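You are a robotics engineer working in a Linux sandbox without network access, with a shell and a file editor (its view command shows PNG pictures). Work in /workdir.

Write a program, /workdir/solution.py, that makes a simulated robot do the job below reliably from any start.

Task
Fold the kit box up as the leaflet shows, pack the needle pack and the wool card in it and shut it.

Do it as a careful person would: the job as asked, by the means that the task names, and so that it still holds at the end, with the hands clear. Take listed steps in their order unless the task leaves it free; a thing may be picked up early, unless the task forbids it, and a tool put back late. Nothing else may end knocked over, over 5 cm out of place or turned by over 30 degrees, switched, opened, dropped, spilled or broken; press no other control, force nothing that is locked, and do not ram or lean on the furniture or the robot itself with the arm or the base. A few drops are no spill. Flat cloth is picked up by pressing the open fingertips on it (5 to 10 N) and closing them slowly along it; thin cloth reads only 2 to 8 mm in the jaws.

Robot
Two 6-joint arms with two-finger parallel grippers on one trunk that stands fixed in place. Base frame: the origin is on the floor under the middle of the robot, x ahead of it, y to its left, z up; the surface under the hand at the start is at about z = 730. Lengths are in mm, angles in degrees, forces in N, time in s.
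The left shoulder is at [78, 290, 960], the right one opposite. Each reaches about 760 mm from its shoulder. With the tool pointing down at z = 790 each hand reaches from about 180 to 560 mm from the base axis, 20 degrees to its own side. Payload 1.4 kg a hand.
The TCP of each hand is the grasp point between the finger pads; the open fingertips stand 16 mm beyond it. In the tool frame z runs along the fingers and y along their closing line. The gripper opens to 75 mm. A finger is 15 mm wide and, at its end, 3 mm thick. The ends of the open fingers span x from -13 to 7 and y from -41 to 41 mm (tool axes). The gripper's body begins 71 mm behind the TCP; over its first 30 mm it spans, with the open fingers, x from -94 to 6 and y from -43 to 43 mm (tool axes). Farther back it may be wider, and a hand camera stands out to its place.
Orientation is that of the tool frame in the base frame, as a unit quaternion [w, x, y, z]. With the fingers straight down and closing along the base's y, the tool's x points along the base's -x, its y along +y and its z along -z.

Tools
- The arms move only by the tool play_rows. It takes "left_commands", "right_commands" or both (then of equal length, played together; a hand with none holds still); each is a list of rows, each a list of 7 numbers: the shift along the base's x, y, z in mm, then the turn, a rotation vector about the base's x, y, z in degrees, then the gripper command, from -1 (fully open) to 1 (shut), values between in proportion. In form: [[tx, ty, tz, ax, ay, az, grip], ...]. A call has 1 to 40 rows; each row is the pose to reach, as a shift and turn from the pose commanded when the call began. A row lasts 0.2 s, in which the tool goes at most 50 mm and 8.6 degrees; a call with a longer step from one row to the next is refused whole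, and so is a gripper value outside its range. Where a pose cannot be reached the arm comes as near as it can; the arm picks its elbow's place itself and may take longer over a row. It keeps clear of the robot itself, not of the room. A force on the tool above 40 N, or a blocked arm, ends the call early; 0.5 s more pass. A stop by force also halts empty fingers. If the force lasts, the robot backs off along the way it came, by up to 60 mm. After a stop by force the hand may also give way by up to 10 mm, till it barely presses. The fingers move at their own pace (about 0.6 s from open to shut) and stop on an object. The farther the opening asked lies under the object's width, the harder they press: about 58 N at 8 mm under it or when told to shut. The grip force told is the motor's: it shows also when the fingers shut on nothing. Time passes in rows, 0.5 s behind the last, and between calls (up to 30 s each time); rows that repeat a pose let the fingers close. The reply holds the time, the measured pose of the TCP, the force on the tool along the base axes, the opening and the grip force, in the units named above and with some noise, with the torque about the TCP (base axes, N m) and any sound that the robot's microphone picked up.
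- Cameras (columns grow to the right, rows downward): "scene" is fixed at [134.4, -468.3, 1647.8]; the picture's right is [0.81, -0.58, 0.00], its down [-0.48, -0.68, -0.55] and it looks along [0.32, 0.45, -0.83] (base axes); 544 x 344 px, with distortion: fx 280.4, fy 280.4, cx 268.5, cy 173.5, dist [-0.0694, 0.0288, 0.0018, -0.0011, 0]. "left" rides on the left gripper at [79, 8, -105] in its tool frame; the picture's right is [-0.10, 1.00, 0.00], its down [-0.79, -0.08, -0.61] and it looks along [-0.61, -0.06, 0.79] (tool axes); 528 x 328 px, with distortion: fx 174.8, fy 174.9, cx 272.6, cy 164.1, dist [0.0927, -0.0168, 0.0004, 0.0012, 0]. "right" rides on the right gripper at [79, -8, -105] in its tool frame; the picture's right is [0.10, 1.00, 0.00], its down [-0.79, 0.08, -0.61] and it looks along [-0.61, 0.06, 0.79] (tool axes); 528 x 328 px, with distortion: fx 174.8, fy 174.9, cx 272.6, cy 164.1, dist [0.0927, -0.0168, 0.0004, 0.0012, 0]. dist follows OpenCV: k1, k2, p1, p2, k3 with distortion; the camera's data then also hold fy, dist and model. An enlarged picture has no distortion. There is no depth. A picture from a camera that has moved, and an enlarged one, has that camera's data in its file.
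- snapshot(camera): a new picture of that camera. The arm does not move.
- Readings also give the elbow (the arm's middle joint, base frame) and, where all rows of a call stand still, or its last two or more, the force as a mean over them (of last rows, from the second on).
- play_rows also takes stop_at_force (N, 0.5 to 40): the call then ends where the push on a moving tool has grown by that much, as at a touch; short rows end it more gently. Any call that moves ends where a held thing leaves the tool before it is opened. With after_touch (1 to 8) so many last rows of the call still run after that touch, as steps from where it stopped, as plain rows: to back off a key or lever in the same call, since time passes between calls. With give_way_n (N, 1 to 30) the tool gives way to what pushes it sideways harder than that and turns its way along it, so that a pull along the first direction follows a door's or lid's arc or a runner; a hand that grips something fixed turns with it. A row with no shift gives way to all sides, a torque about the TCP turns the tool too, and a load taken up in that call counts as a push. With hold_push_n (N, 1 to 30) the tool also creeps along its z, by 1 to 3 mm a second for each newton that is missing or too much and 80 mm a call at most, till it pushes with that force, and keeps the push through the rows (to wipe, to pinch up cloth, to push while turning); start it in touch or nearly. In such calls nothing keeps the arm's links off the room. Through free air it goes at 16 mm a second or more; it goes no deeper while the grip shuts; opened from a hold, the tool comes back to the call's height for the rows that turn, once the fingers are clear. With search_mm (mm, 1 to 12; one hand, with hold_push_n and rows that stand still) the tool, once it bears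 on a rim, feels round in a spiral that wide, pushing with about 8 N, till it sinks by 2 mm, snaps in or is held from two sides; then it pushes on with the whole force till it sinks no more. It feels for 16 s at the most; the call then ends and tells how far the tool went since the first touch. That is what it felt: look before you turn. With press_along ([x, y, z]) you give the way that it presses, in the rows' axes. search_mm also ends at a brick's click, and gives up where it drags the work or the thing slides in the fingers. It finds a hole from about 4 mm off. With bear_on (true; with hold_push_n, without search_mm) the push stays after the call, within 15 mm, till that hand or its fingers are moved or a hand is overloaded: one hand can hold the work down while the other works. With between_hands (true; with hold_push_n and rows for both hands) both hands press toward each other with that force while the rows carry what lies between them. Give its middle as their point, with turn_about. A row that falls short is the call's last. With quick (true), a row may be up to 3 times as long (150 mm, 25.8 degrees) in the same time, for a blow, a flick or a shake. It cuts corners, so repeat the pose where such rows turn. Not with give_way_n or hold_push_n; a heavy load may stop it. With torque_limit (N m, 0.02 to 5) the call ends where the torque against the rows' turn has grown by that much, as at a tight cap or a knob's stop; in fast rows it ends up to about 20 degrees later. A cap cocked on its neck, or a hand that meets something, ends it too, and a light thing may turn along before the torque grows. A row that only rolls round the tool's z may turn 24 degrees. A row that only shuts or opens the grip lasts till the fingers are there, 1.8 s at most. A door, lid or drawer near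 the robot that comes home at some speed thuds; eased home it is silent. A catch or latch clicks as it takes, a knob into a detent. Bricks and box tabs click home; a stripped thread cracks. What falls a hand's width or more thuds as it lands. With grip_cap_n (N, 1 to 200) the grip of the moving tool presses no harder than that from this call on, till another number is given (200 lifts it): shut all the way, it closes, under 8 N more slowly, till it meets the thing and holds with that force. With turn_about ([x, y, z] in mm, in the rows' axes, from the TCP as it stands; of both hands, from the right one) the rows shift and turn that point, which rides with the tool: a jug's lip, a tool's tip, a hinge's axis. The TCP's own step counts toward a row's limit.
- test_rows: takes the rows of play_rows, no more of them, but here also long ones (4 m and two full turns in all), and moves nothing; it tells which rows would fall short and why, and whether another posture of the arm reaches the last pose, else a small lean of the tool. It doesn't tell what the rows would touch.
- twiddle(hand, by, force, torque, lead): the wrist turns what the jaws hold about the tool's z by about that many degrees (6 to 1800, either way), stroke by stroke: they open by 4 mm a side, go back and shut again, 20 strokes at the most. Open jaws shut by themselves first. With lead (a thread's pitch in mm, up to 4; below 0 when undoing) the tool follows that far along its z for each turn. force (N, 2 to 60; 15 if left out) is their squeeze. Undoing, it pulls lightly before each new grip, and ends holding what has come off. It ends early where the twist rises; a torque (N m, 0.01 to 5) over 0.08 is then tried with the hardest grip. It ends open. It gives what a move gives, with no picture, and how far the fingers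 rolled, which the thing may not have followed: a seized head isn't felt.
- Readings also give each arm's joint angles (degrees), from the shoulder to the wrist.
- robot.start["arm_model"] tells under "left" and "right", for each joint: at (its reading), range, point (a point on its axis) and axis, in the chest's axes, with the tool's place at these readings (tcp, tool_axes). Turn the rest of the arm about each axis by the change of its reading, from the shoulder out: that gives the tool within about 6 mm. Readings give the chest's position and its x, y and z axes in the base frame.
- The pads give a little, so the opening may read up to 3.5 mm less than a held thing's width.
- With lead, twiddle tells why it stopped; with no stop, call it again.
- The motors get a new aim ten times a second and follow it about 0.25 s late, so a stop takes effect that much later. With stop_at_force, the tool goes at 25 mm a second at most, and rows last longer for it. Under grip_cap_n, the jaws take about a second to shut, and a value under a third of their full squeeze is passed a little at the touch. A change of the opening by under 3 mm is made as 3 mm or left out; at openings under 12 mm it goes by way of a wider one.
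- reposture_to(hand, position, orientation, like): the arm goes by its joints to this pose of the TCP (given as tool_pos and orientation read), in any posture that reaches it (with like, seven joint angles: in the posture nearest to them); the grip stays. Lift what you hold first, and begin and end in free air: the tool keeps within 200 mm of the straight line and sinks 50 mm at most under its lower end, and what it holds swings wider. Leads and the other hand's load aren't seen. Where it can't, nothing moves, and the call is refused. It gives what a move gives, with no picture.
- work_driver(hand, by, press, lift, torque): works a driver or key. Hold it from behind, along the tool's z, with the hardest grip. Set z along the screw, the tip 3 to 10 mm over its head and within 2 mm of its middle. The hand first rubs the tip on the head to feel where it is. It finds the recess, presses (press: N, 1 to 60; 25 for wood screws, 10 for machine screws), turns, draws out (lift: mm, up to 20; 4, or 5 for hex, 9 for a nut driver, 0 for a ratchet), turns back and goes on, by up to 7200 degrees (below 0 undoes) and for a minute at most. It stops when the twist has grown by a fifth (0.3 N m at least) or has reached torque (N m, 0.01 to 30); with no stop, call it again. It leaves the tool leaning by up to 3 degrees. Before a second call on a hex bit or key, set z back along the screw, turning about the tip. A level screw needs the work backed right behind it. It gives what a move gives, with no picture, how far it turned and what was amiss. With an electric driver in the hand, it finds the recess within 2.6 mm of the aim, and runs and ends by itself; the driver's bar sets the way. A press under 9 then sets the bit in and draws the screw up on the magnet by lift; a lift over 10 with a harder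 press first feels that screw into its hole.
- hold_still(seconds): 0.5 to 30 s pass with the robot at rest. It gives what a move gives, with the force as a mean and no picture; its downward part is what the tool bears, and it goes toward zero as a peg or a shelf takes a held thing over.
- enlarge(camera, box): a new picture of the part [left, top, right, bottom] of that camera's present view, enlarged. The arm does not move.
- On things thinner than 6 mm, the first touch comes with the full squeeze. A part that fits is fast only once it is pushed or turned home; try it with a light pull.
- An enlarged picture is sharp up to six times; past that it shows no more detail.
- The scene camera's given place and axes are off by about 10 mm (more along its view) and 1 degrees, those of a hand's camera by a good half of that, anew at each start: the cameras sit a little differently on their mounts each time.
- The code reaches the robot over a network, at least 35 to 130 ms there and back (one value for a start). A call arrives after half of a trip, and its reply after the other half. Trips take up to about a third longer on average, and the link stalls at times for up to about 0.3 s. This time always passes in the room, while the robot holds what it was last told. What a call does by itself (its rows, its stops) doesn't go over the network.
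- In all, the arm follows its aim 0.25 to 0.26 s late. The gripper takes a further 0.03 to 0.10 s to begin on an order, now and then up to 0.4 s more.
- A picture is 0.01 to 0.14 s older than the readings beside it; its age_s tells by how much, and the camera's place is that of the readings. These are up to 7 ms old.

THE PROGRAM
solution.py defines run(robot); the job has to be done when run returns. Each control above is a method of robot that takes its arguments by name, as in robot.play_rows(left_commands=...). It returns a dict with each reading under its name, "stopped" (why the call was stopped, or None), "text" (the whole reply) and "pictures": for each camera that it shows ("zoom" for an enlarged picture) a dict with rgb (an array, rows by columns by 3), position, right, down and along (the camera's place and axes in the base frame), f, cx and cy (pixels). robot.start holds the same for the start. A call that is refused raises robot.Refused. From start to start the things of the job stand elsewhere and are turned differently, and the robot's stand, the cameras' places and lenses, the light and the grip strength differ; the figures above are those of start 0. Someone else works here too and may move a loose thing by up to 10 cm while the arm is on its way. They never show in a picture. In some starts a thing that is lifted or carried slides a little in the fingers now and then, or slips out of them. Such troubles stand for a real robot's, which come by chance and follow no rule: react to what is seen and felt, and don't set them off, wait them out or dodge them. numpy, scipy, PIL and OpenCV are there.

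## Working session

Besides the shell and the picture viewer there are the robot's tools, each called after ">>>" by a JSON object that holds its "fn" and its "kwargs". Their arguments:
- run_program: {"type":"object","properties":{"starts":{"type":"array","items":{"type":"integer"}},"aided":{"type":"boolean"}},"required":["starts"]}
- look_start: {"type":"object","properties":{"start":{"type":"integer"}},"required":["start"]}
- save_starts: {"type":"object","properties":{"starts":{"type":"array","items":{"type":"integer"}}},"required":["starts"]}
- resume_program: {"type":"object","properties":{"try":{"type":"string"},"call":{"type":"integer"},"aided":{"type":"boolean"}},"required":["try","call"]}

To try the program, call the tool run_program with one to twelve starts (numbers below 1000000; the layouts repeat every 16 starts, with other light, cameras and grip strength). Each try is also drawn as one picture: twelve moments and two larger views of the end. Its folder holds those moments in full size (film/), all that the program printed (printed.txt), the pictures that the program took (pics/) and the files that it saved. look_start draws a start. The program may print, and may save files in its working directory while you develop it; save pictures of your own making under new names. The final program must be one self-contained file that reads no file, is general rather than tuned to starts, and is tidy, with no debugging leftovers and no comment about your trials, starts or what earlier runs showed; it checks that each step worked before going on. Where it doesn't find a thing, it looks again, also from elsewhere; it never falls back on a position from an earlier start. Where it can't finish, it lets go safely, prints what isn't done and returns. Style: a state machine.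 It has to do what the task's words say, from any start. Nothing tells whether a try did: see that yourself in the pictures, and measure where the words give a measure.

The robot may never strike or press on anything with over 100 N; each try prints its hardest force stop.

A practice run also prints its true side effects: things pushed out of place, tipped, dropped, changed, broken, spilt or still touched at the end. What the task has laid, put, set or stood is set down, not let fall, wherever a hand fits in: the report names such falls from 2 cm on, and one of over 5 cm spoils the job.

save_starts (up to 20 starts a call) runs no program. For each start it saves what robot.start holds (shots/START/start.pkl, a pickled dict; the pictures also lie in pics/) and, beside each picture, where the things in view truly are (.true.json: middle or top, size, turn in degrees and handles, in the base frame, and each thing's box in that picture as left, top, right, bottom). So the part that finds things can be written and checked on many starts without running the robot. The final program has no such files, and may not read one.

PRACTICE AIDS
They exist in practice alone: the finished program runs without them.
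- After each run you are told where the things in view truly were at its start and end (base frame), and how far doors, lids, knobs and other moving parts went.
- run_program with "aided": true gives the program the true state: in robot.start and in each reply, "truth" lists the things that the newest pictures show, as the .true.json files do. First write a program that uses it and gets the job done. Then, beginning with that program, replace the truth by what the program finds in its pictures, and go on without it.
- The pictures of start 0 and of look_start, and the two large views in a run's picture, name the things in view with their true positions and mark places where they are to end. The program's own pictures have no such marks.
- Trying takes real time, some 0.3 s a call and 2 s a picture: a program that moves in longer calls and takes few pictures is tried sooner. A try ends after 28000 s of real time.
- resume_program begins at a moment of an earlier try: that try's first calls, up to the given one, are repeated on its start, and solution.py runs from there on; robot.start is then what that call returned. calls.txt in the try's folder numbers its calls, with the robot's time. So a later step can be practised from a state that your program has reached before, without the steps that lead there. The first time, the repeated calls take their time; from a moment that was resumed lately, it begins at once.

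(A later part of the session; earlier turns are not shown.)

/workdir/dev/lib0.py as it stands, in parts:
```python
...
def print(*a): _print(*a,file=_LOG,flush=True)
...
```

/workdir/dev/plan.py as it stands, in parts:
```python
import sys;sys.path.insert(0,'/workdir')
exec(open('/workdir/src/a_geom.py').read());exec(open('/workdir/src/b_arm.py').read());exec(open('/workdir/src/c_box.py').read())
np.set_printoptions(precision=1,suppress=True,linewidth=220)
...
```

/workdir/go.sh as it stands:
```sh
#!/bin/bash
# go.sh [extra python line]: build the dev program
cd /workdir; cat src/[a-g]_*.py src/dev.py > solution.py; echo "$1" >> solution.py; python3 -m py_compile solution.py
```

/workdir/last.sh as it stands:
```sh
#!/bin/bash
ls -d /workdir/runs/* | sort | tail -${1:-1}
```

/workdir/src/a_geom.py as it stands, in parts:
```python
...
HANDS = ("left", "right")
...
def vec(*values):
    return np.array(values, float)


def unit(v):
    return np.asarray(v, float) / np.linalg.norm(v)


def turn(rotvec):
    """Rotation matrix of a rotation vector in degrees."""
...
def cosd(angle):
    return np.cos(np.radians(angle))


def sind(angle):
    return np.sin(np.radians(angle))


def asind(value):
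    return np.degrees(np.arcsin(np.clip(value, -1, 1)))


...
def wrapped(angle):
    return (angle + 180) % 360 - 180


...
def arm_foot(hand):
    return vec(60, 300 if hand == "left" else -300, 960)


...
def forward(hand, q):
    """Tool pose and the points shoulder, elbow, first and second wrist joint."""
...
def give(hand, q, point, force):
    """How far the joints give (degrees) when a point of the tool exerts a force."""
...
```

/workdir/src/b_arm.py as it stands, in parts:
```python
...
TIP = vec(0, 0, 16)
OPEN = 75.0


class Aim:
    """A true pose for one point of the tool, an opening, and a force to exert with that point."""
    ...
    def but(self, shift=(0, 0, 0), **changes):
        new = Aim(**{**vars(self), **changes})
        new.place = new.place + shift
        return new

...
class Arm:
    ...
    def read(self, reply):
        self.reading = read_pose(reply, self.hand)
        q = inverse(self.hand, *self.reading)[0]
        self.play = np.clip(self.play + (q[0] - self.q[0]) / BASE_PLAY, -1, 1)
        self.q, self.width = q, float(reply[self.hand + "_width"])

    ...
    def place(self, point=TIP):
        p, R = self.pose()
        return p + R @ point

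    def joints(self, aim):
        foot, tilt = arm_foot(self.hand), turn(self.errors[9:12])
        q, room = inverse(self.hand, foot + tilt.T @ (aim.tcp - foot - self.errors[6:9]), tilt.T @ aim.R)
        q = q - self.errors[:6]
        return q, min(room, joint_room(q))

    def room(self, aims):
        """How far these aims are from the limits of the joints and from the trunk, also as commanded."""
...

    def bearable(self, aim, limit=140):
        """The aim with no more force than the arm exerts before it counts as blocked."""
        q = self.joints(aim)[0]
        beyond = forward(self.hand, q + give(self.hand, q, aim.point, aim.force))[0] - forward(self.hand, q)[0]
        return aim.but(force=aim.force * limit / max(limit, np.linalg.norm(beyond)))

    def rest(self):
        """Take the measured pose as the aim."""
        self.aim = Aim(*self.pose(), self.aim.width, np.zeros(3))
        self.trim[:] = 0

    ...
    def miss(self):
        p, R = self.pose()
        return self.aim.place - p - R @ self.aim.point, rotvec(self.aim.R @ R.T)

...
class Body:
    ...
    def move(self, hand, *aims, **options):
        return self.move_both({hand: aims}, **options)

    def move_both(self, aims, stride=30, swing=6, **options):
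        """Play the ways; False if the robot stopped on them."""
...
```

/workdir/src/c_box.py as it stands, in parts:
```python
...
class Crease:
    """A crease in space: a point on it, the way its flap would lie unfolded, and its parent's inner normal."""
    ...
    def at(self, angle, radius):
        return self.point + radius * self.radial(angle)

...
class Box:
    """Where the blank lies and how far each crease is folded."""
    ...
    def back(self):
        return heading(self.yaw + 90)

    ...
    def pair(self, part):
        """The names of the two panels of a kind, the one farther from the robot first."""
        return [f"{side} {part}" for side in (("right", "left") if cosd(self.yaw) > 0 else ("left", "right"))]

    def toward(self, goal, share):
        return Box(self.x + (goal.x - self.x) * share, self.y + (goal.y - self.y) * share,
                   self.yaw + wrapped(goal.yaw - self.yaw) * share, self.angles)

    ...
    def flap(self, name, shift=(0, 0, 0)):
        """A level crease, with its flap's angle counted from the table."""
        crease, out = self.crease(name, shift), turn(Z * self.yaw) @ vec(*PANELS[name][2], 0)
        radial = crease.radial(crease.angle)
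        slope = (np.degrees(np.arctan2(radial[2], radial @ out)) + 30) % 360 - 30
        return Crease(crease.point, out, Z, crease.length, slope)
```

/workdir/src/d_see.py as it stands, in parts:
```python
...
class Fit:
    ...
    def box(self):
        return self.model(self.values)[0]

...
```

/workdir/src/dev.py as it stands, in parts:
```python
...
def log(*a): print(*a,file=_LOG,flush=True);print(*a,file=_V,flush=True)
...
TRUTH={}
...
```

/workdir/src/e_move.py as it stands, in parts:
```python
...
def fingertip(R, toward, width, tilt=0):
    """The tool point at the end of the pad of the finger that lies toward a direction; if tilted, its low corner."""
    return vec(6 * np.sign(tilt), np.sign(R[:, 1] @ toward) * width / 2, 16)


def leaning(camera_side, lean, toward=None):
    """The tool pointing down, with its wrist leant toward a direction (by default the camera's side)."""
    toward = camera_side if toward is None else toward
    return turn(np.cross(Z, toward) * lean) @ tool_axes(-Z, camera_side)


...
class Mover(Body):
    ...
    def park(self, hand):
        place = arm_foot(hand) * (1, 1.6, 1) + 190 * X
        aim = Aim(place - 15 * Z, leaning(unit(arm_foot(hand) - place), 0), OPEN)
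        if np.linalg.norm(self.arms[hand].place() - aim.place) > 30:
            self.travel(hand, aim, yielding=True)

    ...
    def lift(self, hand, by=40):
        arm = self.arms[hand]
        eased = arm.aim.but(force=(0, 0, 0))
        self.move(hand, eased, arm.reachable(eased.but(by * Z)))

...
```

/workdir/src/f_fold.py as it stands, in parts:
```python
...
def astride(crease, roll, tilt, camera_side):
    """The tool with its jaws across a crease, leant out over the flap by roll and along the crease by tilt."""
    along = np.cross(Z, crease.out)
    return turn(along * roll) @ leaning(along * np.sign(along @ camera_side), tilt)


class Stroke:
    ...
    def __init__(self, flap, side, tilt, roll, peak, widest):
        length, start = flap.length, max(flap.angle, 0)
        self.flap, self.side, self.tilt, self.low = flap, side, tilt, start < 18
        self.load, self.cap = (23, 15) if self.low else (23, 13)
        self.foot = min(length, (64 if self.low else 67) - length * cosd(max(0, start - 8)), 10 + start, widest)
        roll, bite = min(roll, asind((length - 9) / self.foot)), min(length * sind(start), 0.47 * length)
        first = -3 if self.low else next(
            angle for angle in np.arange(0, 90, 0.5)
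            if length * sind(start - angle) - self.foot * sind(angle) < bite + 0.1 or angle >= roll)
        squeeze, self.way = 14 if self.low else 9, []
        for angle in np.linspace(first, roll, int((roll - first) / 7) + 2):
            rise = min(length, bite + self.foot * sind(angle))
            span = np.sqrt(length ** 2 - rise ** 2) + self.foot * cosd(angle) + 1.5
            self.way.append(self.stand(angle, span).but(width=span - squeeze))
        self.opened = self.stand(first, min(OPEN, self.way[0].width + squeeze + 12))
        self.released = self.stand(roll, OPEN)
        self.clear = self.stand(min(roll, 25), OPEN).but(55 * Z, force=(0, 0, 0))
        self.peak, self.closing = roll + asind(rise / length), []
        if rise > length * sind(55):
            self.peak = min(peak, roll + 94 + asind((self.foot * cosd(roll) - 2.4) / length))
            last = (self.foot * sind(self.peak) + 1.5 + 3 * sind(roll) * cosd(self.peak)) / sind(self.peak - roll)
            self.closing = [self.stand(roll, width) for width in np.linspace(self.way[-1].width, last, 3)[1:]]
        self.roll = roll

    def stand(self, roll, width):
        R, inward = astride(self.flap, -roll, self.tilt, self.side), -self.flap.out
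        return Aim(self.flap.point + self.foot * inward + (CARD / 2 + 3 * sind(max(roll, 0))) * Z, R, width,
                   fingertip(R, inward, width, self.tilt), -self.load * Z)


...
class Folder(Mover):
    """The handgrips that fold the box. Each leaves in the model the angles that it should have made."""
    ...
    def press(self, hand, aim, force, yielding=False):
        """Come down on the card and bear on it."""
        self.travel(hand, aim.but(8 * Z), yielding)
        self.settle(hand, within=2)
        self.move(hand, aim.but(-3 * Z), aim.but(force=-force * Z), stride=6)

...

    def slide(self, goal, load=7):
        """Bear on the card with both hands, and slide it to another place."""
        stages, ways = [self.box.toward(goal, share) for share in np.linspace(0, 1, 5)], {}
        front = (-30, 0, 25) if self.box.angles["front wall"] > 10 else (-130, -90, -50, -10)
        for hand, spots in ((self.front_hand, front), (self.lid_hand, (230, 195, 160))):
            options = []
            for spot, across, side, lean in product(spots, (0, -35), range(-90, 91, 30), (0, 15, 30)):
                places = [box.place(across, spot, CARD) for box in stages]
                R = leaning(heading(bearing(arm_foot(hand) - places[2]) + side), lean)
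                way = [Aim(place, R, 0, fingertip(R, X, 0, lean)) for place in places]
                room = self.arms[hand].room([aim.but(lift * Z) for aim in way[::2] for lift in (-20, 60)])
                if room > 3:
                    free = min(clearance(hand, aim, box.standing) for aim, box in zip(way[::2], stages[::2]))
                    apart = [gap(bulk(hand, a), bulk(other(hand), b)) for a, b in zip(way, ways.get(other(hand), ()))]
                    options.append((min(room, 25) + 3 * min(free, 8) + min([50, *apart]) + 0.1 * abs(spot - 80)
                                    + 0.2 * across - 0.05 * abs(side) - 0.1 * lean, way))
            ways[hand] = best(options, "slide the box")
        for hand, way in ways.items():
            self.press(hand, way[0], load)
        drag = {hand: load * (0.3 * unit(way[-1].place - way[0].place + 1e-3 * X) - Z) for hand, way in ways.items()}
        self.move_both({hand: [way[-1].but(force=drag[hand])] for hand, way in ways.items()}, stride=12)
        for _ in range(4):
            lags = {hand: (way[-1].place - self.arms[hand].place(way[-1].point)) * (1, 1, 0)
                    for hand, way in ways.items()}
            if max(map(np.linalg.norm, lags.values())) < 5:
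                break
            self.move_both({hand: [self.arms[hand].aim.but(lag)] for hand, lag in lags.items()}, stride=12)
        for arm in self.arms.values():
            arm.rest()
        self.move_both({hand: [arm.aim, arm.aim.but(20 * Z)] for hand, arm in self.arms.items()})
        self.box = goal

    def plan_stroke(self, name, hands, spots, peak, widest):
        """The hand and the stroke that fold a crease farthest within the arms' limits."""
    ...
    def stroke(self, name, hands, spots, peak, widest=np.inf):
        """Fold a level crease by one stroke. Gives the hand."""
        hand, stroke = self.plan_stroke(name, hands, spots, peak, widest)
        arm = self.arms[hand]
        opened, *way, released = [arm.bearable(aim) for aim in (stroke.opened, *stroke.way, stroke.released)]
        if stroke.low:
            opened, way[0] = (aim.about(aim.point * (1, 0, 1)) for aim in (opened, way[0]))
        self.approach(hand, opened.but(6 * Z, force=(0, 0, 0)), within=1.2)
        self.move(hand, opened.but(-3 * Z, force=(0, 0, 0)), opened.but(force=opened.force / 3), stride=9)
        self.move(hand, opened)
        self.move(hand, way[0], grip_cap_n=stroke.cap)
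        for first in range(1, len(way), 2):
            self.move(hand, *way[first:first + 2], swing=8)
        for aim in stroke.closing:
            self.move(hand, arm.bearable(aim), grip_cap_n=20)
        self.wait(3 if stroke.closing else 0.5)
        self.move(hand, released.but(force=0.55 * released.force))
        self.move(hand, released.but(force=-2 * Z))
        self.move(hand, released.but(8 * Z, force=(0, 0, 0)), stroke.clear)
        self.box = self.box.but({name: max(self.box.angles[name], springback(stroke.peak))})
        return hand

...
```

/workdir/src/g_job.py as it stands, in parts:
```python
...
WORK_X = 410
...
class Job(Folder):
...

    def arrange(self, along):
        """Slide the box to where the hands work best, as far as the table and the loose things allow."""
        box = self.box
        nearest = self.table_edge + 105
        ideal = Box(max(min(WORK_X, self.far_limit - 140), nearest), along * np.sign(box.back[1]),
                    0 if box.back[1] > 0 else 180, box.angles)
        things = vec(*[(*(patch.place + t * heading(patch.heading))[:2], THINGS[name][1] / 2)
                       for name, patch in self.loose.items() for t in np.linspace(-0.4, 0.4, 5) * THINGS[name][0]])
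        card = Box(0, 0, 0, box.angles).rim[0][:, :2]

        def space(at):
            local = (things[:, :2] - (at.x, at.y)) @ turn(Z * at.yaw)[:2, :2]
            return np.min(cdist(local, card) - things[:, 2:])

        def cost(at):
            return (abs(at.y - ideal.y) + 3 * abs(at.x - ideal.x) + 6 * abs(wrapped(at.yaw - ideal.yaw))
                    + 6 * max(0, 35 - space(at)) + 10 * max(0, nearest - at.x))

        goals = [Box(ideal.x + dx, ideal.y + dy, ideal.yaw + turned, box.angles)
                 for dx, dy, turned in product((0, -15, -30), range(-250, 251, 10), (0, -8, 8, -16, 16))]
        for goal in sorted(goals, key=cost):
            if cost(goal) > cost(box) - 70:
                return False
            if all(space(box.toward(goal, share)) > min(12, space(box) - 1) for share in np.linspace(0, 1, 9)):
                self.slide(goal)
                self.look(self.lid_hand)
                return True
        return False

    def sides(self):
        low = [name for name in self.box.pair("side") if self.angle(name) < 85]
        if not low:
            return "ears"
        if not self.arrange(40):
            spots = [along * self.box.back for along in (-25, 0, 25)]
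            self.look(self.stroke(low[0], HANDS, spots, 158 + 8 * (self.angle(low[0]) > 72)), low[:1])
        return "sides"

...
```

>>> {"fn": "resume_program", "kwargs": {"try": "066_start15", "call": 61, "aided": true}}

```text
start 15: the program ran to its end; ended at 346 s after 160 calls; force stops 0; side effects: none; picture: runs/068_start15/film.png
truly, at the start (base frame, mm): kit box middle [443.0, 50.0, 731.0], turned -23.0 degrees; needle pack middle [490.0, -221.0, 740.0], turned -45.0 degrees; kit box inside top [443.0, 52.0, 733.0], turned -23.0 degrees; wool card middle [515.0, 435.0, 739.0], turned -1.0 degrees; kit box left back ear middle [379.0, 187.0, 731.0], turned to 0.0 degrees (shut 90.0, open 0.0); kit box left lid wing middle [427.0, 276.0, 731.0], turned to 0.0 degrees (shut 90.0, open 0.0); kit box back wall middle [482.0, 144.0, 731.0], turned to -0.0 degrees (shut 90.0, open 0.0); kit box left side middle [339.0, 93.0, 731.0], turned to -0.0 degrees (shut 90.0, open 0.0); kit box lid middle [520.0, 234.0, 731.0], turned to 0.0 degrees (shut 90.0, open 0.0); kit box left front ear middle [300.0, -1.0, 731.0], turned to -0.0 degrees (shut 90.0, open 0.0); kit box inner wall middle [381.0, -97.0, 731.0], turned to -0.0 degrees (shut 90.0, open 0.0); kit box wall top middle [392.0, -71.0, 731.0], turned to -0.0 degrees (shut 90.0, open 0.0); kit box front wall middle [403.0, -44.0, 731.0], turned to -0.0 degrees (shut 90.0, open 0.0); kit box lid flap middle [556.0, 319.0, 731.0], turned to 0.0 degrees (shut 90.0, open 0.0); kit box right back ear middle [585.0, 100.0, 731.0], turned to 0.0 degrees (shut 90.0, open 0.0); kit box right lid wing middle [615.0, 197.0, 731.0], turned to 0.0 degrees (shut 90.0, open 0.0)
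truly, at the end (base frame, mm): kit box middle [401.0, 71.0, 731.0], turned -23.0 degrees; needle pack middle [490.0, -221.0, 740.0], turned -45.0 degrees; kit box inside top [402.0, 73.0, 733.0], turned -23.0 degrees; wool card middle [515.0, 435.0, 739.0], turned -1.0 degrees; kit box right side middle [505.0, 28.0, 732.0], turned to 0.2 degrees (shut 90.0, open 0.0); kit box right back ear middle [544.0, 122.0, 732.0], turned to 0.2 degrees (shut 90.0, open 0.0); kit box back wall middle [441.0, 166.0, 732.0], turned to 0.1 degrees (shut 90.0, open 0.0); kit box right front ear middle [465.0, -67.0, 732.0], turned to -0.0 degrees (shut 90.0, open 0.0); kit box front wall middle [362.0, -23.0, 732.0], turned to 0.1 degrees (shut 90.0, open 0.0); kit box right lid wing middle [573.0, 219.0, 732.0], turned to 0.2 degrees (shut 90.0, open 0.0); kit box wall top middle [351.0, -50.0, 732.0], turned to 0.0 degrees (shut 90.0, open 0.0); kit box lid middle [478.0, 255.0, 732.0], turned to -0.1 degrees (shut 90.0, open 0.0); kit box left side middle [298.0, 114.0, 732.0], turned to 0.2 degrees (shut 90.0, open 0.0); kit box left back ear middle [337.0, 208.0, 732.0], turned to 0.3 degrees (shut 90.0, open 0.0); kit box inner wall middle [340.0, -76.0, 732.0], turned to -0.0 degrees (shut 90.0, open 0.0); kit box left front ear middle [259.0, 20.0, 732.0], turned to -0.0 degrees (shut 90.0, open 0.0)
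truly, parts that move: kit box left back ear turns from 90 (shut) to 0 (open) degrees: 0 at the start, 0 to 0.4 on the way, 0.3 at the end; kit box left lid wing turns from 90 (shut) to 0 (open) degrees: 0 at the start, 0 to 0.2 on the way, 0.2 at the end; kit box back wall turns from 90 (shut) to 0 (open) degrees: -0 at the start, -0.1 to 0.1 on the way, 0.1 at the end; kit box left side turns from 90 (shut) to 0 (open) degrees: -0 at the start, -0 to 0.2 on the way, 0.2 at the end; kit box lid turns from 90 (shut) to 0 (open) degrees: 0 at the start, -0.2 to 0.1 on the way, -0.1 at the end; kit box left front ear turns from 90 (shut) to 0 (open) degrees: -0 at the start, -0 to -0 on the way, -0 at the end; kit box inner wall turns from 90 (shut) to 0 (open) degrees: -0 at the start, -0 to -0 on the way, -0 at the end; kit box wall top turns from 90 (shut) to 0 (open) degrees: -0 at the start, -0 to -0 on the way, 0 at the end
```

```bash
cd /workdir; cat $(./last.sh)/log.txt
```

```text
resumed /workdir/runs/066_start15/st_133.0.pkl
== sides #61 t=133.0 real=0 [443, 50] -23.0 t0 
END sides #61 t=133.0 real=0 [443, 50] -23.0 t0  ([515.0, 435.0, 739.0], -1.0) ([490.0, -221.0, 740.0], -45.0)
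shut0 [-25.   0.   0.] ['15/10', '22/16', '42/31'] [-31.   2.   0.]
shut0 [25.  0.  0.] ['2/0', '7/3', '15/9'] [9. 1. 1.]
shut0 [  0. -25.   0.] ['11/6', '11/7', '20/14'] [ -3. -14.  -1.]
shut20 [-25.   0.   0.] ['19/10', '24/13', '30/17'] [-17.   1.   0.]
shut20 [25.  0.  0.] ['2/0', '4/1', '19/13'] [13.  1.  0.]
shut20 [ 0. 25.  0.] ['14/8', '20/13', '25/18'] [-1. 18.  0.]
open0 [-25.   0.   0.] ['12/8', '21/14', '36/27'] [-27.   4.   1.]
open0 [25.  0.  0.] ['4/2', '7/4', '20/14'] [14.  2. -1.]
open20 [-25.   0.   0.] ['21/10', '23/12', '26/14'] [-14.   1.   1.]
open20 [25.  0.  0.] ['2/0', '3/0', '16/11'] [11.  0.  0.]
  NOTE <module>/run:1922 row 1 (left hand): the arm was blocked (hand on something o
a last ok 14.0 [-0.1  4.   3.4 10.9  2.4 -1.8] [-82.5  15.1 -64. ] 106 19 [2.7, -1.8, 11.2]
  NOTE <module>/run:1922 row 1 (left hand): the arm was blocked (hand on something o
b last ok 18.0 [-0.3  5.4  2.8 12.8 -4.3  2.4] [-89.9  18.6 -71.7] 117 21 [2.0, -0.6, 15.8]
c last ok 32.0 [-0.3 10.6  3.5 -2.1 -7.7 -0.2] [-67.4  -2.9 -98. ] 119 14 [0.0, 0.3, 30.1]
  NOTE <module>/run:1922 row 1 (left hand): the arm was blocked (hand on something o
d last ok 12.0 [-0.3  3.8  2.1 10.5  1.4  0.9] [-68.9  13.2 -58.9] 92 17 [3.5, 0.1, 8.0]
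  NOTE <module>/run:1922 row 1 (left hand): the arm was blocked (hand on something o
e last ok 14.0 [-0.3  3.3  2.4 12.6  0.3 -2.6] [-66.7  45.4 -58.2] 99 19 [3.5, -1.8, 10.2]
  NOTE <module>/run:1922 row 1 (left hand): the arm was blocked (hand on something o
f last ok 24.0 [ -0.9   6.8   4.8  14.4 -11.    3.7] [-91.5  65.4 -92.9] 146 27 [0.7, -1.7, 22.4]
  NOTE <module>/run:1922 row 1 (left hand): the arm was blocked (hand on something o
g last ok 14.0 [-0.3  4.   3.  13.   1.   0.6] [-69.9  51.5 -67.3] 110 20 [1.8, -2.3, 10.0]
h last ok 32.0 [-0.9  9.5  5.2 13.6  4.9 -3.4] [-116.    84.3  -82.7] 166 29 [3.7, -2.8, 29.4]
```

```bash
cd /workdir; cat > dev/x2.py <<'E'
STOP_AT='sides'
_run=run
def truth(j):
    k=TRUTH['kit box'];return vec(*k['centre'][:2],k['yaw'])
def run(robot):
    _run(robot);j=JOB;h='left';arm=j.arms[h];j.park('right')
    for w,lean,roll,N,st,v in((0,0,0,10,12,60),(0,20,0,10,12,60),(0,-15,0,10,12,60),(0,0,15,10,12,60),(40,0,0,10,12,60),(0,0,0,4,12,60),(0,0,0,10,40,60),(0,0,0,18,12,60)):
      out=[]
      for d in((-60,0),(60,0)):
        t0=truth(j);p=Box(t0[0]-6,t0[1]+2,t0[2]).place(-40,v,3);s=unit((arm_foot(h)-p)*(1,1,0));R=turn(s*roll)@leaning(s,lean);a=Aim(p,R,w,TIP+6*np.sign(lean)*X);d=vec(*d,0)
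        j.press(h,a,N);F=N*(.45*unit(d)-Z);j.move(h,a.but(.15*d,force=F));p0=arm.place(a.point);t0=truth(j)
        j.move(h,a.but(d,force=F),stride=st);dt=truth(j)-t0;r=turn(Z*dt[2]);arm0=(p0-vec(*t0[:2],733))*(1,1,0)
        moved=vec(*dt[:2],0)+r@arm0-arm0
        out.append(f"{(arm.place(a.point)-p0)@unit(d):.0f}/{moved@unit(d):.0f} lag{arm.miss()[0]@unit(d):.0f}")
        arm.rest();j.lift(h,20)
      log(w,lean,roll,N,st,out,truth(j))
    for tag,v,fac,tilt,roll,N in(('a',190,-1,0,33,14),('b',190,1,0,33,18),('d',190,1,28,33,12),('e',20,-1,0,33,14),('f',20,1,0,45,24),('g',20,1,28,33,14),('h',20,-1,0,15,32)):
        p=Box(395,73,-23).place(40,v,3);R=astride(Crease(p,X,Z,1,0),-roll,tilt,fac*Y);a=Aim(p+1.5*Z,R,60,fingertip(R,-X,60,tilt));q=arm.joints(a)[0]
        log(tag,[round(np.linalg.norm(forward(h,q+give(h,q,a.point,-f*Z))[0]-forward(h,q)[0])-4*f) for f in(N,N+2)])
E
./go.sh "$(cat dev/x2.py)"
```

```text
(no output)
```

>>> {"fn": "resume_program", "kwargs": {"try": "066_start15", "call": 61, "aided": true}}

```text
start 15: the program ran to its end; ended at 269 s after 106 calls; force stops 0; side effects: none; picture: runs/069_start15/film.png
truly, at the start (base frame, mm): kit box middle [443.0, 50.0, 731.0], turned -23.0 degrees; needle pack middle [490.0, -221.0, 740.0], turned -45.0 degrees; kit box inside top [443.0, 52.0, 733.0], turned -23.0 degrees; wool card middle [515.0, 435.0, 739.0], turned -1.0 degrees; kit box left back ear middle [379.0, 187.0, 731.0], turned to 0.0 degrees (shut 90.0, open 0.0); kit box left lid wing middle [427.0, 276.0, 731.0], turned to 0.0 degrees (shut 90.0, open 0.0); kit box back wall middle [482.0, 144.0, 731.0], turned to -0.0 degrees (shut 90.0, open 0.0); kit box left side middle [339.0, 93.0, 731.0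], turned to -0.0 degrees (shut 90.0, open 0.0); kit box lid middle [520.0, 234.0, 731.0], turned to 0.0 degrees (shut 90.0, open 0.0); kit box left front ear middle [300.0, -1.0, 731.0], turned to -0.0 degrees (shut 90.0, open 0.0); kit box inner wall middle [381.0, -97.0, 731.0], turned to -0.0 degrees (shut 90.0, open 0.0); kit box wall top middle [392.0, -71.0, 731.0], turned to -0.0 degrees (shut 90.0, open 0.0); kit box front wall middle [403.0, -44.0, 731.0], turned to -0.0 degrees (shut 90.0, open 0.0); kit box lid flap middle [556.0, 319.0, 731.0], turned to 0.0 degrees (shut 90.0, open 0.0); kit box right back ear middle [585.0, 100.0, 731.0], turned to 0.0 degrees (shut 90.0, open 0.0); kit box right lid wing middle [615.0, 197.0, 731.0], turned to 0.0 degrees (shut 90.0, open 0.0)
truly, at the end (base frame, mm): kit box middle [361.0, 78.0, 731.0], turned -19.0 degrees; needle pack middle [490.0, -221.0, 740.0], turned -45.0 degrees; kit box inside top [362.0, 80.0, 733.0], turned -19.0 degrees; wool card middle [515.0, 435.0, 739.0], turned -1.0 degrees; kit box back wall middle [395.0, 175.0, 732.0], turned to 0.0 degrees (shut 90.0, open 0.0); kit box left back ear middle [289.0, 211.0, 732.0], turned to 0.5 degrees (shut 90.0, open 0.0); kit box left side middle [255.0, 116.0, 732.0], turned to 0.7 degrees (shut 90.0, open 0.0); kit box lid middle [427.0, 266.0, 732.0], turned to -0.0 degrees (shut 90.0, open 0.0); kit box right back ear middle [501.0, 137.0, 732.0], turned to 0.4 degrees (shut 90.0, open 0.0); kit box left lid wing middle [333.0, 303.0, 732.0], turned to 0.2 degrees (shut 90.0, open 0.0); kit box right side middle [467.0, 41.0, 732.0], turned to 0.4 degrees (shut 90.0, open 0.0); kit box front wall middle [327.0, -18.0, 732.0], turned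 to 0.1 degrees (shut 90.0, open 0.0); kit box left front ear middle [221.0, 19.0, 732.0], turned to 0.1 degrees (shut 90.0, open 0.0); kit box right lid wing middle [524.0, 235.0, 732.0], turned to 0.3 degrees (shut 90.0, open 0.0); kit box wall top middle [318.0, -45.0, 732.0], turned to -0.0 degrees (shut 90.0, open 0.0); kit box right front ear middle [433.0, -56.0, 732.0], turned to 0.2 degrees (shut 90.0, open 0.0)
truly, parts that move: kit box left back ear turns from 90 (shut) to 0 (open) degrees: 0 at the start, 0 to 0.5 on the way, 0.5 at the end; kit box left lid wing turns from 90 (shut) to 0 (open) degrees: 0 at the start, 0 to 0.2 on the way, 0.2 at the end; kit box back wall turns from 90 (shut) to 0 (open) degrees: -0 at the start, -0 to 0.2 on the way, 0 at the end; kit box left side turns from 90 (shut) to 0 (open) degrees: -0 at the start, -0 to 0.7 on the way, 0.7 at the end; kit box lid turns from 90 (shut) to 0 (open) degrees: 0 at the start, -0.2 to 0 on the way, -0 at the end; kit box left front ear turns from 90 (shut) to 0 (open) degrees: -0 at the start, -0 to 0.4 on the way, 0.1 at the end; kit box inner wall turns from 90 (shut) to 0 (open) degrees: -0 at the start, -0 to -0 on the way, -0 at the end; kit box wall top turns from 90 (shut) to 0 (open) degrees: -0 at the start, -0 to -0 on the way, -0 at the end
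```

```bash
cd /workdir; cat $(./last.sh)/log.txt
```

```text
resumed /workdir/runs/066_start15/st_133.0.pkl
== sides #61 t=133.0 real=0 [443, 50] -23.0 t0 
END sides #61 t=133.0 real=0 [443, 50] -23.0 t0  ([515.0, 435.0, 739.0], -1.0) ([490.0, -221.0, 740.0], -45.0)
0 0 0 10 12 ['52/44 lag-10', '45/38 lag2'] [431.  53. -23.]
0 20 0 10 12 ['47/39 lag-8', '37/34 lag17'] [421.  56. -23.]
0 -15 0 10 12 ['53/50 lag-8', '44/33 lag-1'] [404.  61. -22.]
0 0 15 10 12 ['55/47 lag-12', '48/41 lag2'] [394.  64. -21.]
40 0 0 10 12 ['51/36 lag-8', '46/33 lag1'] [390.  69. -21.]
0 0 0 4 12 ['56/32 lag-7', '49/22 lag-5'] [380.  72. -20.]
0 0 0 10 40 ['52/39 lag-17', '48/37 lag0'] [372.  75. -20.]
0 0 0 18 12 ['58/51 lag-27', '48/42 lag-5'] [361.  78. -19.]
a [58, 66]
b [61, 67]
d [52, 60]
e [58, 66]
f [61, 66]
g [63, 72]
h [63, 66]
```

```bash
cd /workdir; python3 - <<'E'
p='src/b_arm.py';s=open(p).read()
a=s.index('    def bearable');b=s.index('    def rest(')
s=s[:a]+'''    def bearable(self, aim):
        """The aim with no more force than the arm exerts before it lags its command so far that it counts as blocked."""
        q = self.joints(aim)[0]
        beyond = forward(self.hand, q + give(self.hand, q, aim.point, aim.force))[0] - forward(self.hand, q)[0]
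        excess = np.linalg.norm(beyond) - LAG_PER_NEWTON * np.linalg.norm(aim.force)
        return aim.but(force=aim.force * LAG_ALLOWED / max(LAG_ALLOWED, excess))

'''+s[b:]
s=s.replace("OPEN = 75.0\n","OPEN = 75.0\nLAG_ALLOWED, LAG_PER_NEWTON = 53.0, 4.0\n")
open(p,'w').write(s)
p='src/f_fold.py';s=open(p).read()
a=s.index('        length, start = flap.length');b=s.index('        self.opened =')
s=s[:a]+'''        length, start = flap.length, max(flap.angle, 0)
        self.flap, self.side, self.tilt, self.low = flap, side, tilt, start < 18
        self.load, self.cap = (23, 15) if self.low else (23, 13)
        self.foot = min(length, (64 if start < 25 else 61) - length * cosd(max(0, start - 3)), 10 + start, widest)
        roll, first = min(roll, asind((length - 9) / self.foot)), -3 if self.low else 0
        squeeze, self.way = 14 if self.low else 9, []
        for angle in np.linspace(first, roll, int((roll - first) / 7) + 2):
            rise = min(length, length * sind(start) + self.foot * sind(angle))
            span = np.sqrt(length ** 2 - rise ** 2) + self.foot * cosd(angle) + 1.5
            self.way.append(self.stand(angle, span).but(width=span - squeeze))
'''+s[b:]
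s=s.replace("self.way[0].width + squeeze + 12))","self.way[0].width + squeeze + 13))")
open(p,'w').write(s)
E
cat > t15.py <<'E'
exec(open('t12.py').read().split("if __name__")[0])
class R: start=s
j=Folder(R)
def cell(box,name,spots,hands,peak):
    j.box=box
    try: h,k=j.plan_stroke(name,hands,spots,peak,99)
    except Trouble: return '       -        '
    a=j.arms[h];L=[a.bearable(x) for x in[k.opened,*k.way]]
    return f"{h[0]}{'+' if k.side@(box.back+box.away)>0 else '-'} t{k.tilt:2d} r{k.roll:2.0f} N{-L[-1].force[2]:2.0f} m{a.room(L):2.0f}"
if __name__=='__main__':
  for name in('right side','left side'):
    for y in(40,110):
        print(name,y)
        for x in(365,385,405,435):
            print(x,' | '.join(cell(Box(x,y,0).but({name:a}),name,[v*Y for v in(-25,0,25)],HANDS,158) for a in(0,29,50,78)))
E
python3 t15.py
```

```text
right side 40
365 l+ t 0 r33 N23 m21 | l+ t 0 r45 N23 m31 | l+ t 0 r45 N23 m29 | l+ t 0 r45 N23 m29
385 l+ t15 r33 N16 m34 | l+ t 0 r45 N20 m20 | l+ t 0 r45 N21 m28 | l+ t 0 r45 N23 m29
405 l+ t15 r33 N15 m16 | l+ t15 r45 N12 m33 | l+ t 0 r45 N18 m13 | l+ t 0 r45 N22 m29
435 l+ t28 r33 N11 m11 | l- t 0 r45 N 9 m 4 | l+ t15 r45 N11 m16 | l+ t15 r45 N12 m36
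right side 110
365 l+ t 0 r33 N23 m30 | l+ t 0 r45 N23 m34 | l+ t 0 r45 N23 m34 | l+ t 0 r45 N23 m22
385 l+ t 0 r33 N23 m28 | l+ t 0 r45 N20 m32 | l+ t 0 r45 N21 m35 | l+ t 0 r45 N23 m36
405 l+ t 0 r33 N22 m19 | l+ t 0 r45 N18 m25 | l+ t 0 r45 N18 m30 | l+ t 0 r45 N22 m35
435 l- t 0 r33 N13 m13 | l- t 0 r45 N10 m12 | l+ t 0 r45 N15 m19 | l+ t 0 r45 N18 m28
left side 40
365 r- t 0 r33 N23 m10 | l+ t15 r45 N23 m12 | l+ t15 r45 N23 m 9 | l+ t15 r45 N23 m 4
385 l+ t 0 r33 N23 m17 | l+ t15 r45 N23 m 9 | l+ t28 r45 N23 m16 | l+ t28 r45 N23 m10
405 l+ t 0 r33 N23 m13 | l+ t28 r45 N23 m15 | l+ t28 r45 N23 m10 | l+ t28 r45 N23 m 4
435 l+ t 0 r33 N23 m 5 | l+ t28 r45 N23 m 6 | l+ t28 r39 N23 m12 | l+ t28 r39 N23 m 6
left side 110
365 l+ t 0 r33 N23 m 6 | l+ t 0 r45 N23 m 8 | l+ t 0 r45 N23 m 5 | l+ t15 r45 N23 m 8
385 l+ t 0 r33 N23 m21 | l+ t 0 r45 N23 m 4 | l+ t15 r45 N23 m 7 | l+ t28 r45 N23 m10
405 l+ t 0 r33 N23 m19 | l+ t15 r45 N23 m 6 | l+ t28 r45 N23 m10 | l+ t28 r45 N23 m 4
435 l+ t 0 r33 N23 m13 | l+ t28 r45 N23 m 6 | l+ t15 r39 N23 m 4 | l+ t28 r39 N23 m 7
```

```bash
cd /workdir; python3 - <<'E'
p='src/f_fold.py';s=open(p).read()
s=s.replace("def slide(self, goal, load=7):","def slide(self, goal, load=14):")
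s=s.replace('''        """Bear on the card with both hands, and slide it to another place."""
        stages, ways = [self.box.toward(goal, share) for share in np.linspace(0, 1, 5)], {}''','''        """Bear on the card with both hands, and slide it to another place. The fingers slip by about a tenth."""
        stages, ways = [self.box.toward(goal, share) for share in np.linspace(0, 1.12, 5)], {}''')
a=s.index('        drag = {hand: load');b=s.index('        for arm in self.arms.values():\n            arm.rest()\n        self.move_both({hand: [arm.aim, arm')
s=s[:a]+'''        pull = {hand: 0.3 * load * unit(way[-1].place - way[0].place + 1e-3 * X) for hand, way in ways.items()}
        self.move_both({hand: [aim.but(force=pull[hand] - load * Z) for aim in way[1:]] for hand, way in ways.items()},
                       stride=10)
        for _ in range(4):
            lags = {hand: (way[-1].place - self.arms[hand].place(way[-1].point)) * (1, 1, 0)
                    for hand, way in ways.items()}
            if all(lags[hand] @ unit(pull[hand]) < 4 for hand in HANDS):
                break
            for hand, lag in lags.items():
                pull[hand] += lag / max(8, np.linalg.norm(lag) / 1.2)
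            self.move_both({hand: [way[-1].but(force=pull[hand] - load * Z)] for hand, way in ways.items()})
'''+s[b:]
open(p,'w').write(s)
p='src/g_job.py';s=open(p).read()
a=s.index('    def arrange(');b=s.index('        things = vec(')
s=s[:a]+'''    def arrange(self, *shifts, x=WORK_X, support=105):
        """Slide the box to where the hands work best, as far as the table and the loose things allow.

        That is at x, and by one of the shifts from the middle toward the lid's side. The floor's middle stays so far
        on the table as support says. True if the box was moved.
        """
        box, nearest, sign = self.box, self.table_edge + support, np.sign(self.box.back[1])
        x, yaw = max(min(x, self.far_limit - 140), nearest), 90 - 90 * sign
'''+s[b:]
s=s.replace('''            return (abs(at.y - ideal.y) + 3 * abs(at.x - ideal.x) + 6 * abs(wrapped(at.yaw - ideal.yaw))
                    + 6 * max(0, 35 - space(at)) + 10 * max(0, nearest - at.x))

        goals = [Box(ideal.x + dx, ideal.y + dy, ideal.yaw + turned, box.angles)
                 for dx, dy, turned in product((0, -15, -30), range(-250, 251, 10), (0, -8, 8, -16, 16))]
''','''            return (min(abs(at.y - sign * shift) for shift in shifts) + 3 * abs(at.x - x)
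                    + 6 * abs(wrapped(at.yaw - yaw)) + 0.2 * abs(at.y - box.y)
                    + 6 * max(0, 35 - space(at)) + 10 * max(0, nearest - at.x))

        goals = [Box(x + dx, y, yaw + turned, box.angles)
                 for dx, y, turned in product((0, -15, -30), range(-200, 201, 10), (0, -8, 8, -16, 16))]
''')
s=s.replace('''        if not self.arrange(40):
            spots =''','''        if not self.arrange(110, -110, x=385, support=55 if low[0] == self.box.pair("side")[0] else 105):
            spots =''')
open(p,'w').write(s)
p='src/f_fold.py';s=open(p).read()
s=s.replace("self.move(hand, arm.bearable(aim), grip_cap_n=20)","self.move(hand, arm.bearable(aim), grip_cap_n=24)")
open(p,'w').write(s)
E
./go.sh "STOP_AT='ears'"; python3 mock.py 15; tail -n +9 /tmp/mk15/log.txt;  ./go.sh "STOP_AT='front_wall';MAXV={'sides':16,'ears':5}"
```

```text
mock ok 202 calls
== sides #59 t=114.19999999999999 real=10 
  slide to (385,60,0)
  see l (385,60,0)  q1.00/125/1
  stroke rs l cam+1 tilt0 roll33 d10 peak39 N23 room20
  see l (385,60,0)  rs=17 q1.00/340/2
  stroke rs l cam+1 tilt0 roll33 d14 peak59 N23 room22
  see l (385,60,0)  rs=29 q1.00/346/2
  stroke rs l cam+1 tilt0 roll45 d15 peak89 N20 room30
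  see l (385,60,0)  rs=48 q1.00/237/2
  stroke rs l cam+1 tilt0 roll45 d25 peak156 N21 room33
  see l (385,59,0)  rs=90 q1.00/337/2
  stroke ls l cam+1 tilt0 roll33 d10 peak39 N23 room19
  see l (385,59,0)  ls=17 q1.00/243/2
  stroke ls l cam+1 tilt0 roll33 d15 peak60 N23 room18
  see l (385,59,0)  ls=30 q1.00/307/2
  stroke ls l cam+1 tilt15 roll45 d15 peak90 N23 room9
  see l (385,59,-0)  ls=48 q1.00/302/2
  stroke ls l cam+1 tilt15 roll45 d25 peak157 N23 room5
  see l (385,59,-0)  ls=90 q1.00/315/2
== ears #250 t=354.1999999999995 real=21 
END ears #250 t=354.1999999999995 real=21 
```

>>> {"fn": "resume_program", "kwargs": {"try": "066_start15", "call": 61, "aided": true}}

```text
start 15: the program ran to its end; ended at 701 s after 340 calls; force stops 1, the hardest at 44 N; side effects: none; picture: runs/070_start15/film.png
truly, at the start (base frame, mm): kit box middle [443.0, 50.0, 731.0], turned -23.0 degrees; needle pack middle [490.0, -221.0, 740.0], turned -45.0 degrees; kit box inside top [443.0, 52.0, 733.0], turned -23.0 degrees; wool card middle [515.0, 435.0, 739.0], turned -1.0 degrees; kit box left back ear middle [379.0, 187.0, 731.0], turned to 0.0 degrees (shut 90.0, open 0.0); kit box left lid wing middle [427.0, 276.0, 731.0], turned to 0.0 degrees (shut 90.0, open 0.0); kit box back wall middle [482.0, 144.0, 731.0], turned to -0.0 degrees (shut 90.0, open 0.0); kit box left side middle [339.0, 93.0, 731.0], turned to -0.0 degrees (shut 90.0, open 0.0); kit box lid middle [520.0, 234.0, 731.0], turned to 0.0 degrees (shut 90.0, open 0.0); kit box left front ear middle [300.0, -1.0, 731.0], turned to -0.0 degrees (shut 90.0, open 0.0); kit box inner wall middle [381.0, -97.0, 731.0], turned to -0.0 degrees (shut 90.0, open 0.0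); kit box wall top middle [392.0, -71.0, 731.0], turned to -0.0 degrees (shut 90.0, open 0.0); kit box front wall middle [403.0, -44.0, 731.0], turned to -0.0 degrees (shut 90.0, open 0.0); kit box lid flap middle [556.0, 319.0, 731.0], turned to 0.0 degrees (shut 90.0, open 0.0); kit box right back ear middle [585.0, 100.0, 731.0], turned to 0.0 degrees (shut 90.0, open 0.0); kit box right lid wing middle [615.0, 197.0, 731.0], turned to 0.0 degrees (shut 90.0, open 0.0)
truly, at the end (base frame, mm): kit box middle [399.0, 58.0, 732.0], turned -3.0 degrees; needle pack middle [490.0, -221.0, 740.0], turned -45.0 degrees; kit box inside top [399.0, 60.0, 733.0], turned -3.0 degrees; wool card middle [515.0, 435.0, 739.0], turned -1.0 degrees; kit box left back ear middle [304.0, 164.0, 753.0], turned to 0.1 degrees (shut 90.0, open 0.0); kit box left side middle [299.0, 63.0, 753.0], turned to 56.6 degrees (shut 90.0, open 0.0); kit box back wall middle [404.0, 160.0, 732.0], turned to -0.3 degrees (shut 90.0, open 0.0); kit box left lid wing middle [307.0, 265.0, 732.0], turned to 0.3 degrees (shut 90.0, open 0.0); kit box lid middle [409.0, 257.0, 731.0], turned to 0.2 degrees (shut 90.0, open 0.0); kit box left front ear middle [294.0, -40.0, 753.0], turned to 0.2 degrees (shut 90.0, open 0.0); kit box right back ear middle [498.0, 155.0, 757.0], turned to -10.3 degrees (shut 90.0, open 0.0); kit box right side middle [488.0, 54.0, 757.0], turned to 84.1 degrees (shut 90.0, open 0.0); kit box front wall middle [394.0, -44.0, 732.0], turned to 0.5 degrees (shut 90.0, open 0.0); kit box lid flap middle [413.0, 349.0, 732.0], turned to 0.4 degrees (shut 90.0, open 0.0); kit box right lid wing middle [510.0, 255.0, 732.0], turned to 0.2 degrees (shut 90.0, open 0.0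); kit box wall top middle [393.0, -73.0, 732.0], turned to 0.4 degrees (shut 90.0, open 0.0)
truly, parts that move: kit box left back ear turns from 90 (shut) to 0 (open) degrees: 0 at the start, 0 to 0.1 on the way, 0.1 at the end; kit box left lid wing turns from 90 (shut) to 0 (open) degrees: 0 at the start, 0 to 0.3 on the way, 0.3 at the end; kit box back wall turns from 90 (shut) to 0 (open) degrees: -0 at the start, -0.3 to 0.3 on the way, -0.3 at the end; kit box left side turns from 90 (shut) to 0 (open) degrees: -0 at the start, -0 to 106.9 on the way, 56.6 at the end; kit box lid turns from 90 (shut) to 0 (open) degrees: 0 at the start, -0.3 to 0.2 on the way, 0.2 at the end; kit box left front ear turns from 90 (shut) to 0 (open) degrees: -0 at the start, -0 to 0.4 on the way, 0.2 at the end; kit box inner wall turns from 90 (shut) to 0 (open) degrees: -0 at the start, -0 to 0.4 on the way, 0.2 at the end; kit box wall top turns from 90 (shut) to 0 (open) degrees: -0 at the start, -0.2 to 1 on the way, 0.4 at the end
```

```bash
cd /workdir; cat $(./last.sh)/log.txt
```

```text
resumed /workdir/runs/066_start15/st_133.0.pkl
== sides #61 t=133.0 real=0 [443, 50] -23.0 t0 
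  slide to (385,70,0)
  see l (406,73,-10) err[-6.4  3.9  0.6] q1.00/162/1
  slide to (385,70,0)
  see l (392,67,-3) err[-6.4  3.9  1.7] q0.99/148/1
  stroke rs l cam+1 tilt0 roll33 d10 peak39 N19 room16
  see l (389,65,-3) err[-4.9  1.2  1.6] rs=14/14 q0.97/314/2
  stroke rs l cam+1 tilt0 roll33 d14 peak56 N20 room20
  see l (384,67,-3) err[-4.6  0.8  0.7] rs=23/23 q0.96/315/2
  stroke rs l cam+1 tilt0 roll33 d16 peak68 N21 room31
  see l (382,67,-3) err[-4.6  1.1  0.7] rs=30/30 q0.97/324/2
  stroke rs l cam+1 tilt0 roll45 d16 peak91 N17 room31
  see l (383,69,-4) err[-4.   3.3  0.4] rs=52/52 q1.00/197/2
  stroke rs l cam+1 tilt0 roll45 d28 peak158 N18 room35
  NOTE sides/stroke:1266 row 1 (left hand): the arm was blocked (hand on something o
  see l (372,67,-4) err[-4.2  1.2  1.1] rs=77/75 q0.98/313/2
  stroke rs l cam+1 tilt0 roll45 d47 peak166 N23 room17
  NOTE sides/stroke:1266 row 1 (left hand): the arm was blocked (hand on something o
  NOTE sides/stroke:1266 row 5 (left hand): the arm was blocked (hand on something o
  see l (353,67,-5) err[-4.7  1.9  1.1] rs=84/82 q0.95/277/2
  slide to (385,70,0)
  see l (382,67,-1) err[-7.7  0.7  0.9] q0.91/116/1
  stroke rs l cam+1 tilt0 roll45 d51 peak166 N23 room27
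  NOTE sides/stroke:1266 row 1 (left hand): the arm was blocked (hand on something o
  see l (379,69,-1) err[-3.8  4.   0.8] rs=86/85 q0.90/290/2
  stroke ls l cam+1 tilt0 roll33 d10 peak39 N23 room17
  see l (376,68,-2) err[-7.5  2.6  0.3] ls=6/9 q0.76/203/2
  stroke ls l cam+1 tilt0 roll33 d13 peak47 N23 room14
  see l (376,68,-2) err[-7.6  3.9  0.4] ls=19/20 q0.78/173/2
  stroke ls l cam+1 tilt0 roll33 d15 peak61 N23 room19
  see l (380,65,-1) err[-5.3  0.7  0.6] ls=13/25 q0.78/314/2
  stroke ls l cam+1 tilt0 roll33 d14 peak54 N23 room19
  see l (378,66,-2) err[-6.8  1.7  0.1] ls=30/32 q0.94/235/2
  stroke ls l cam+1 tilt15 roll45 d16 peak91 N23 room10
  NOTE sides/stroke:1261  left hand out of reach, approached as far as the arm can: row 3 (row 3: the arm would meet the robot's body; s
  NOTE sides/stroke:1262  left hand out of reach, approached as far as the arm can: row 1 (row 1: the arm would meet the robot's body; s
  NOTE sides/stroke:1264 row 5 (left hand): the force on the tool passed its limit a
  see l (389,63,-1) err[-5.7  3.6  0.7] ls=34/36 q0.89/263/2
  stroke ls l cam+1 tilt15 roll45 d17 peak98 N23 room7
  see l (394,61,-2) err[-5.   3.2  1.4] ls=53/57 q0.90/223/2
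END sides #401 t=700.9 real=295 [399, 58] -3.0 t0 ls=57 rbe=-10 rfe=-10 rs=84 ([515.0, 435.0, 739.0], -1.0) ([490.0, -221.0, 740.0], -45.0)
```

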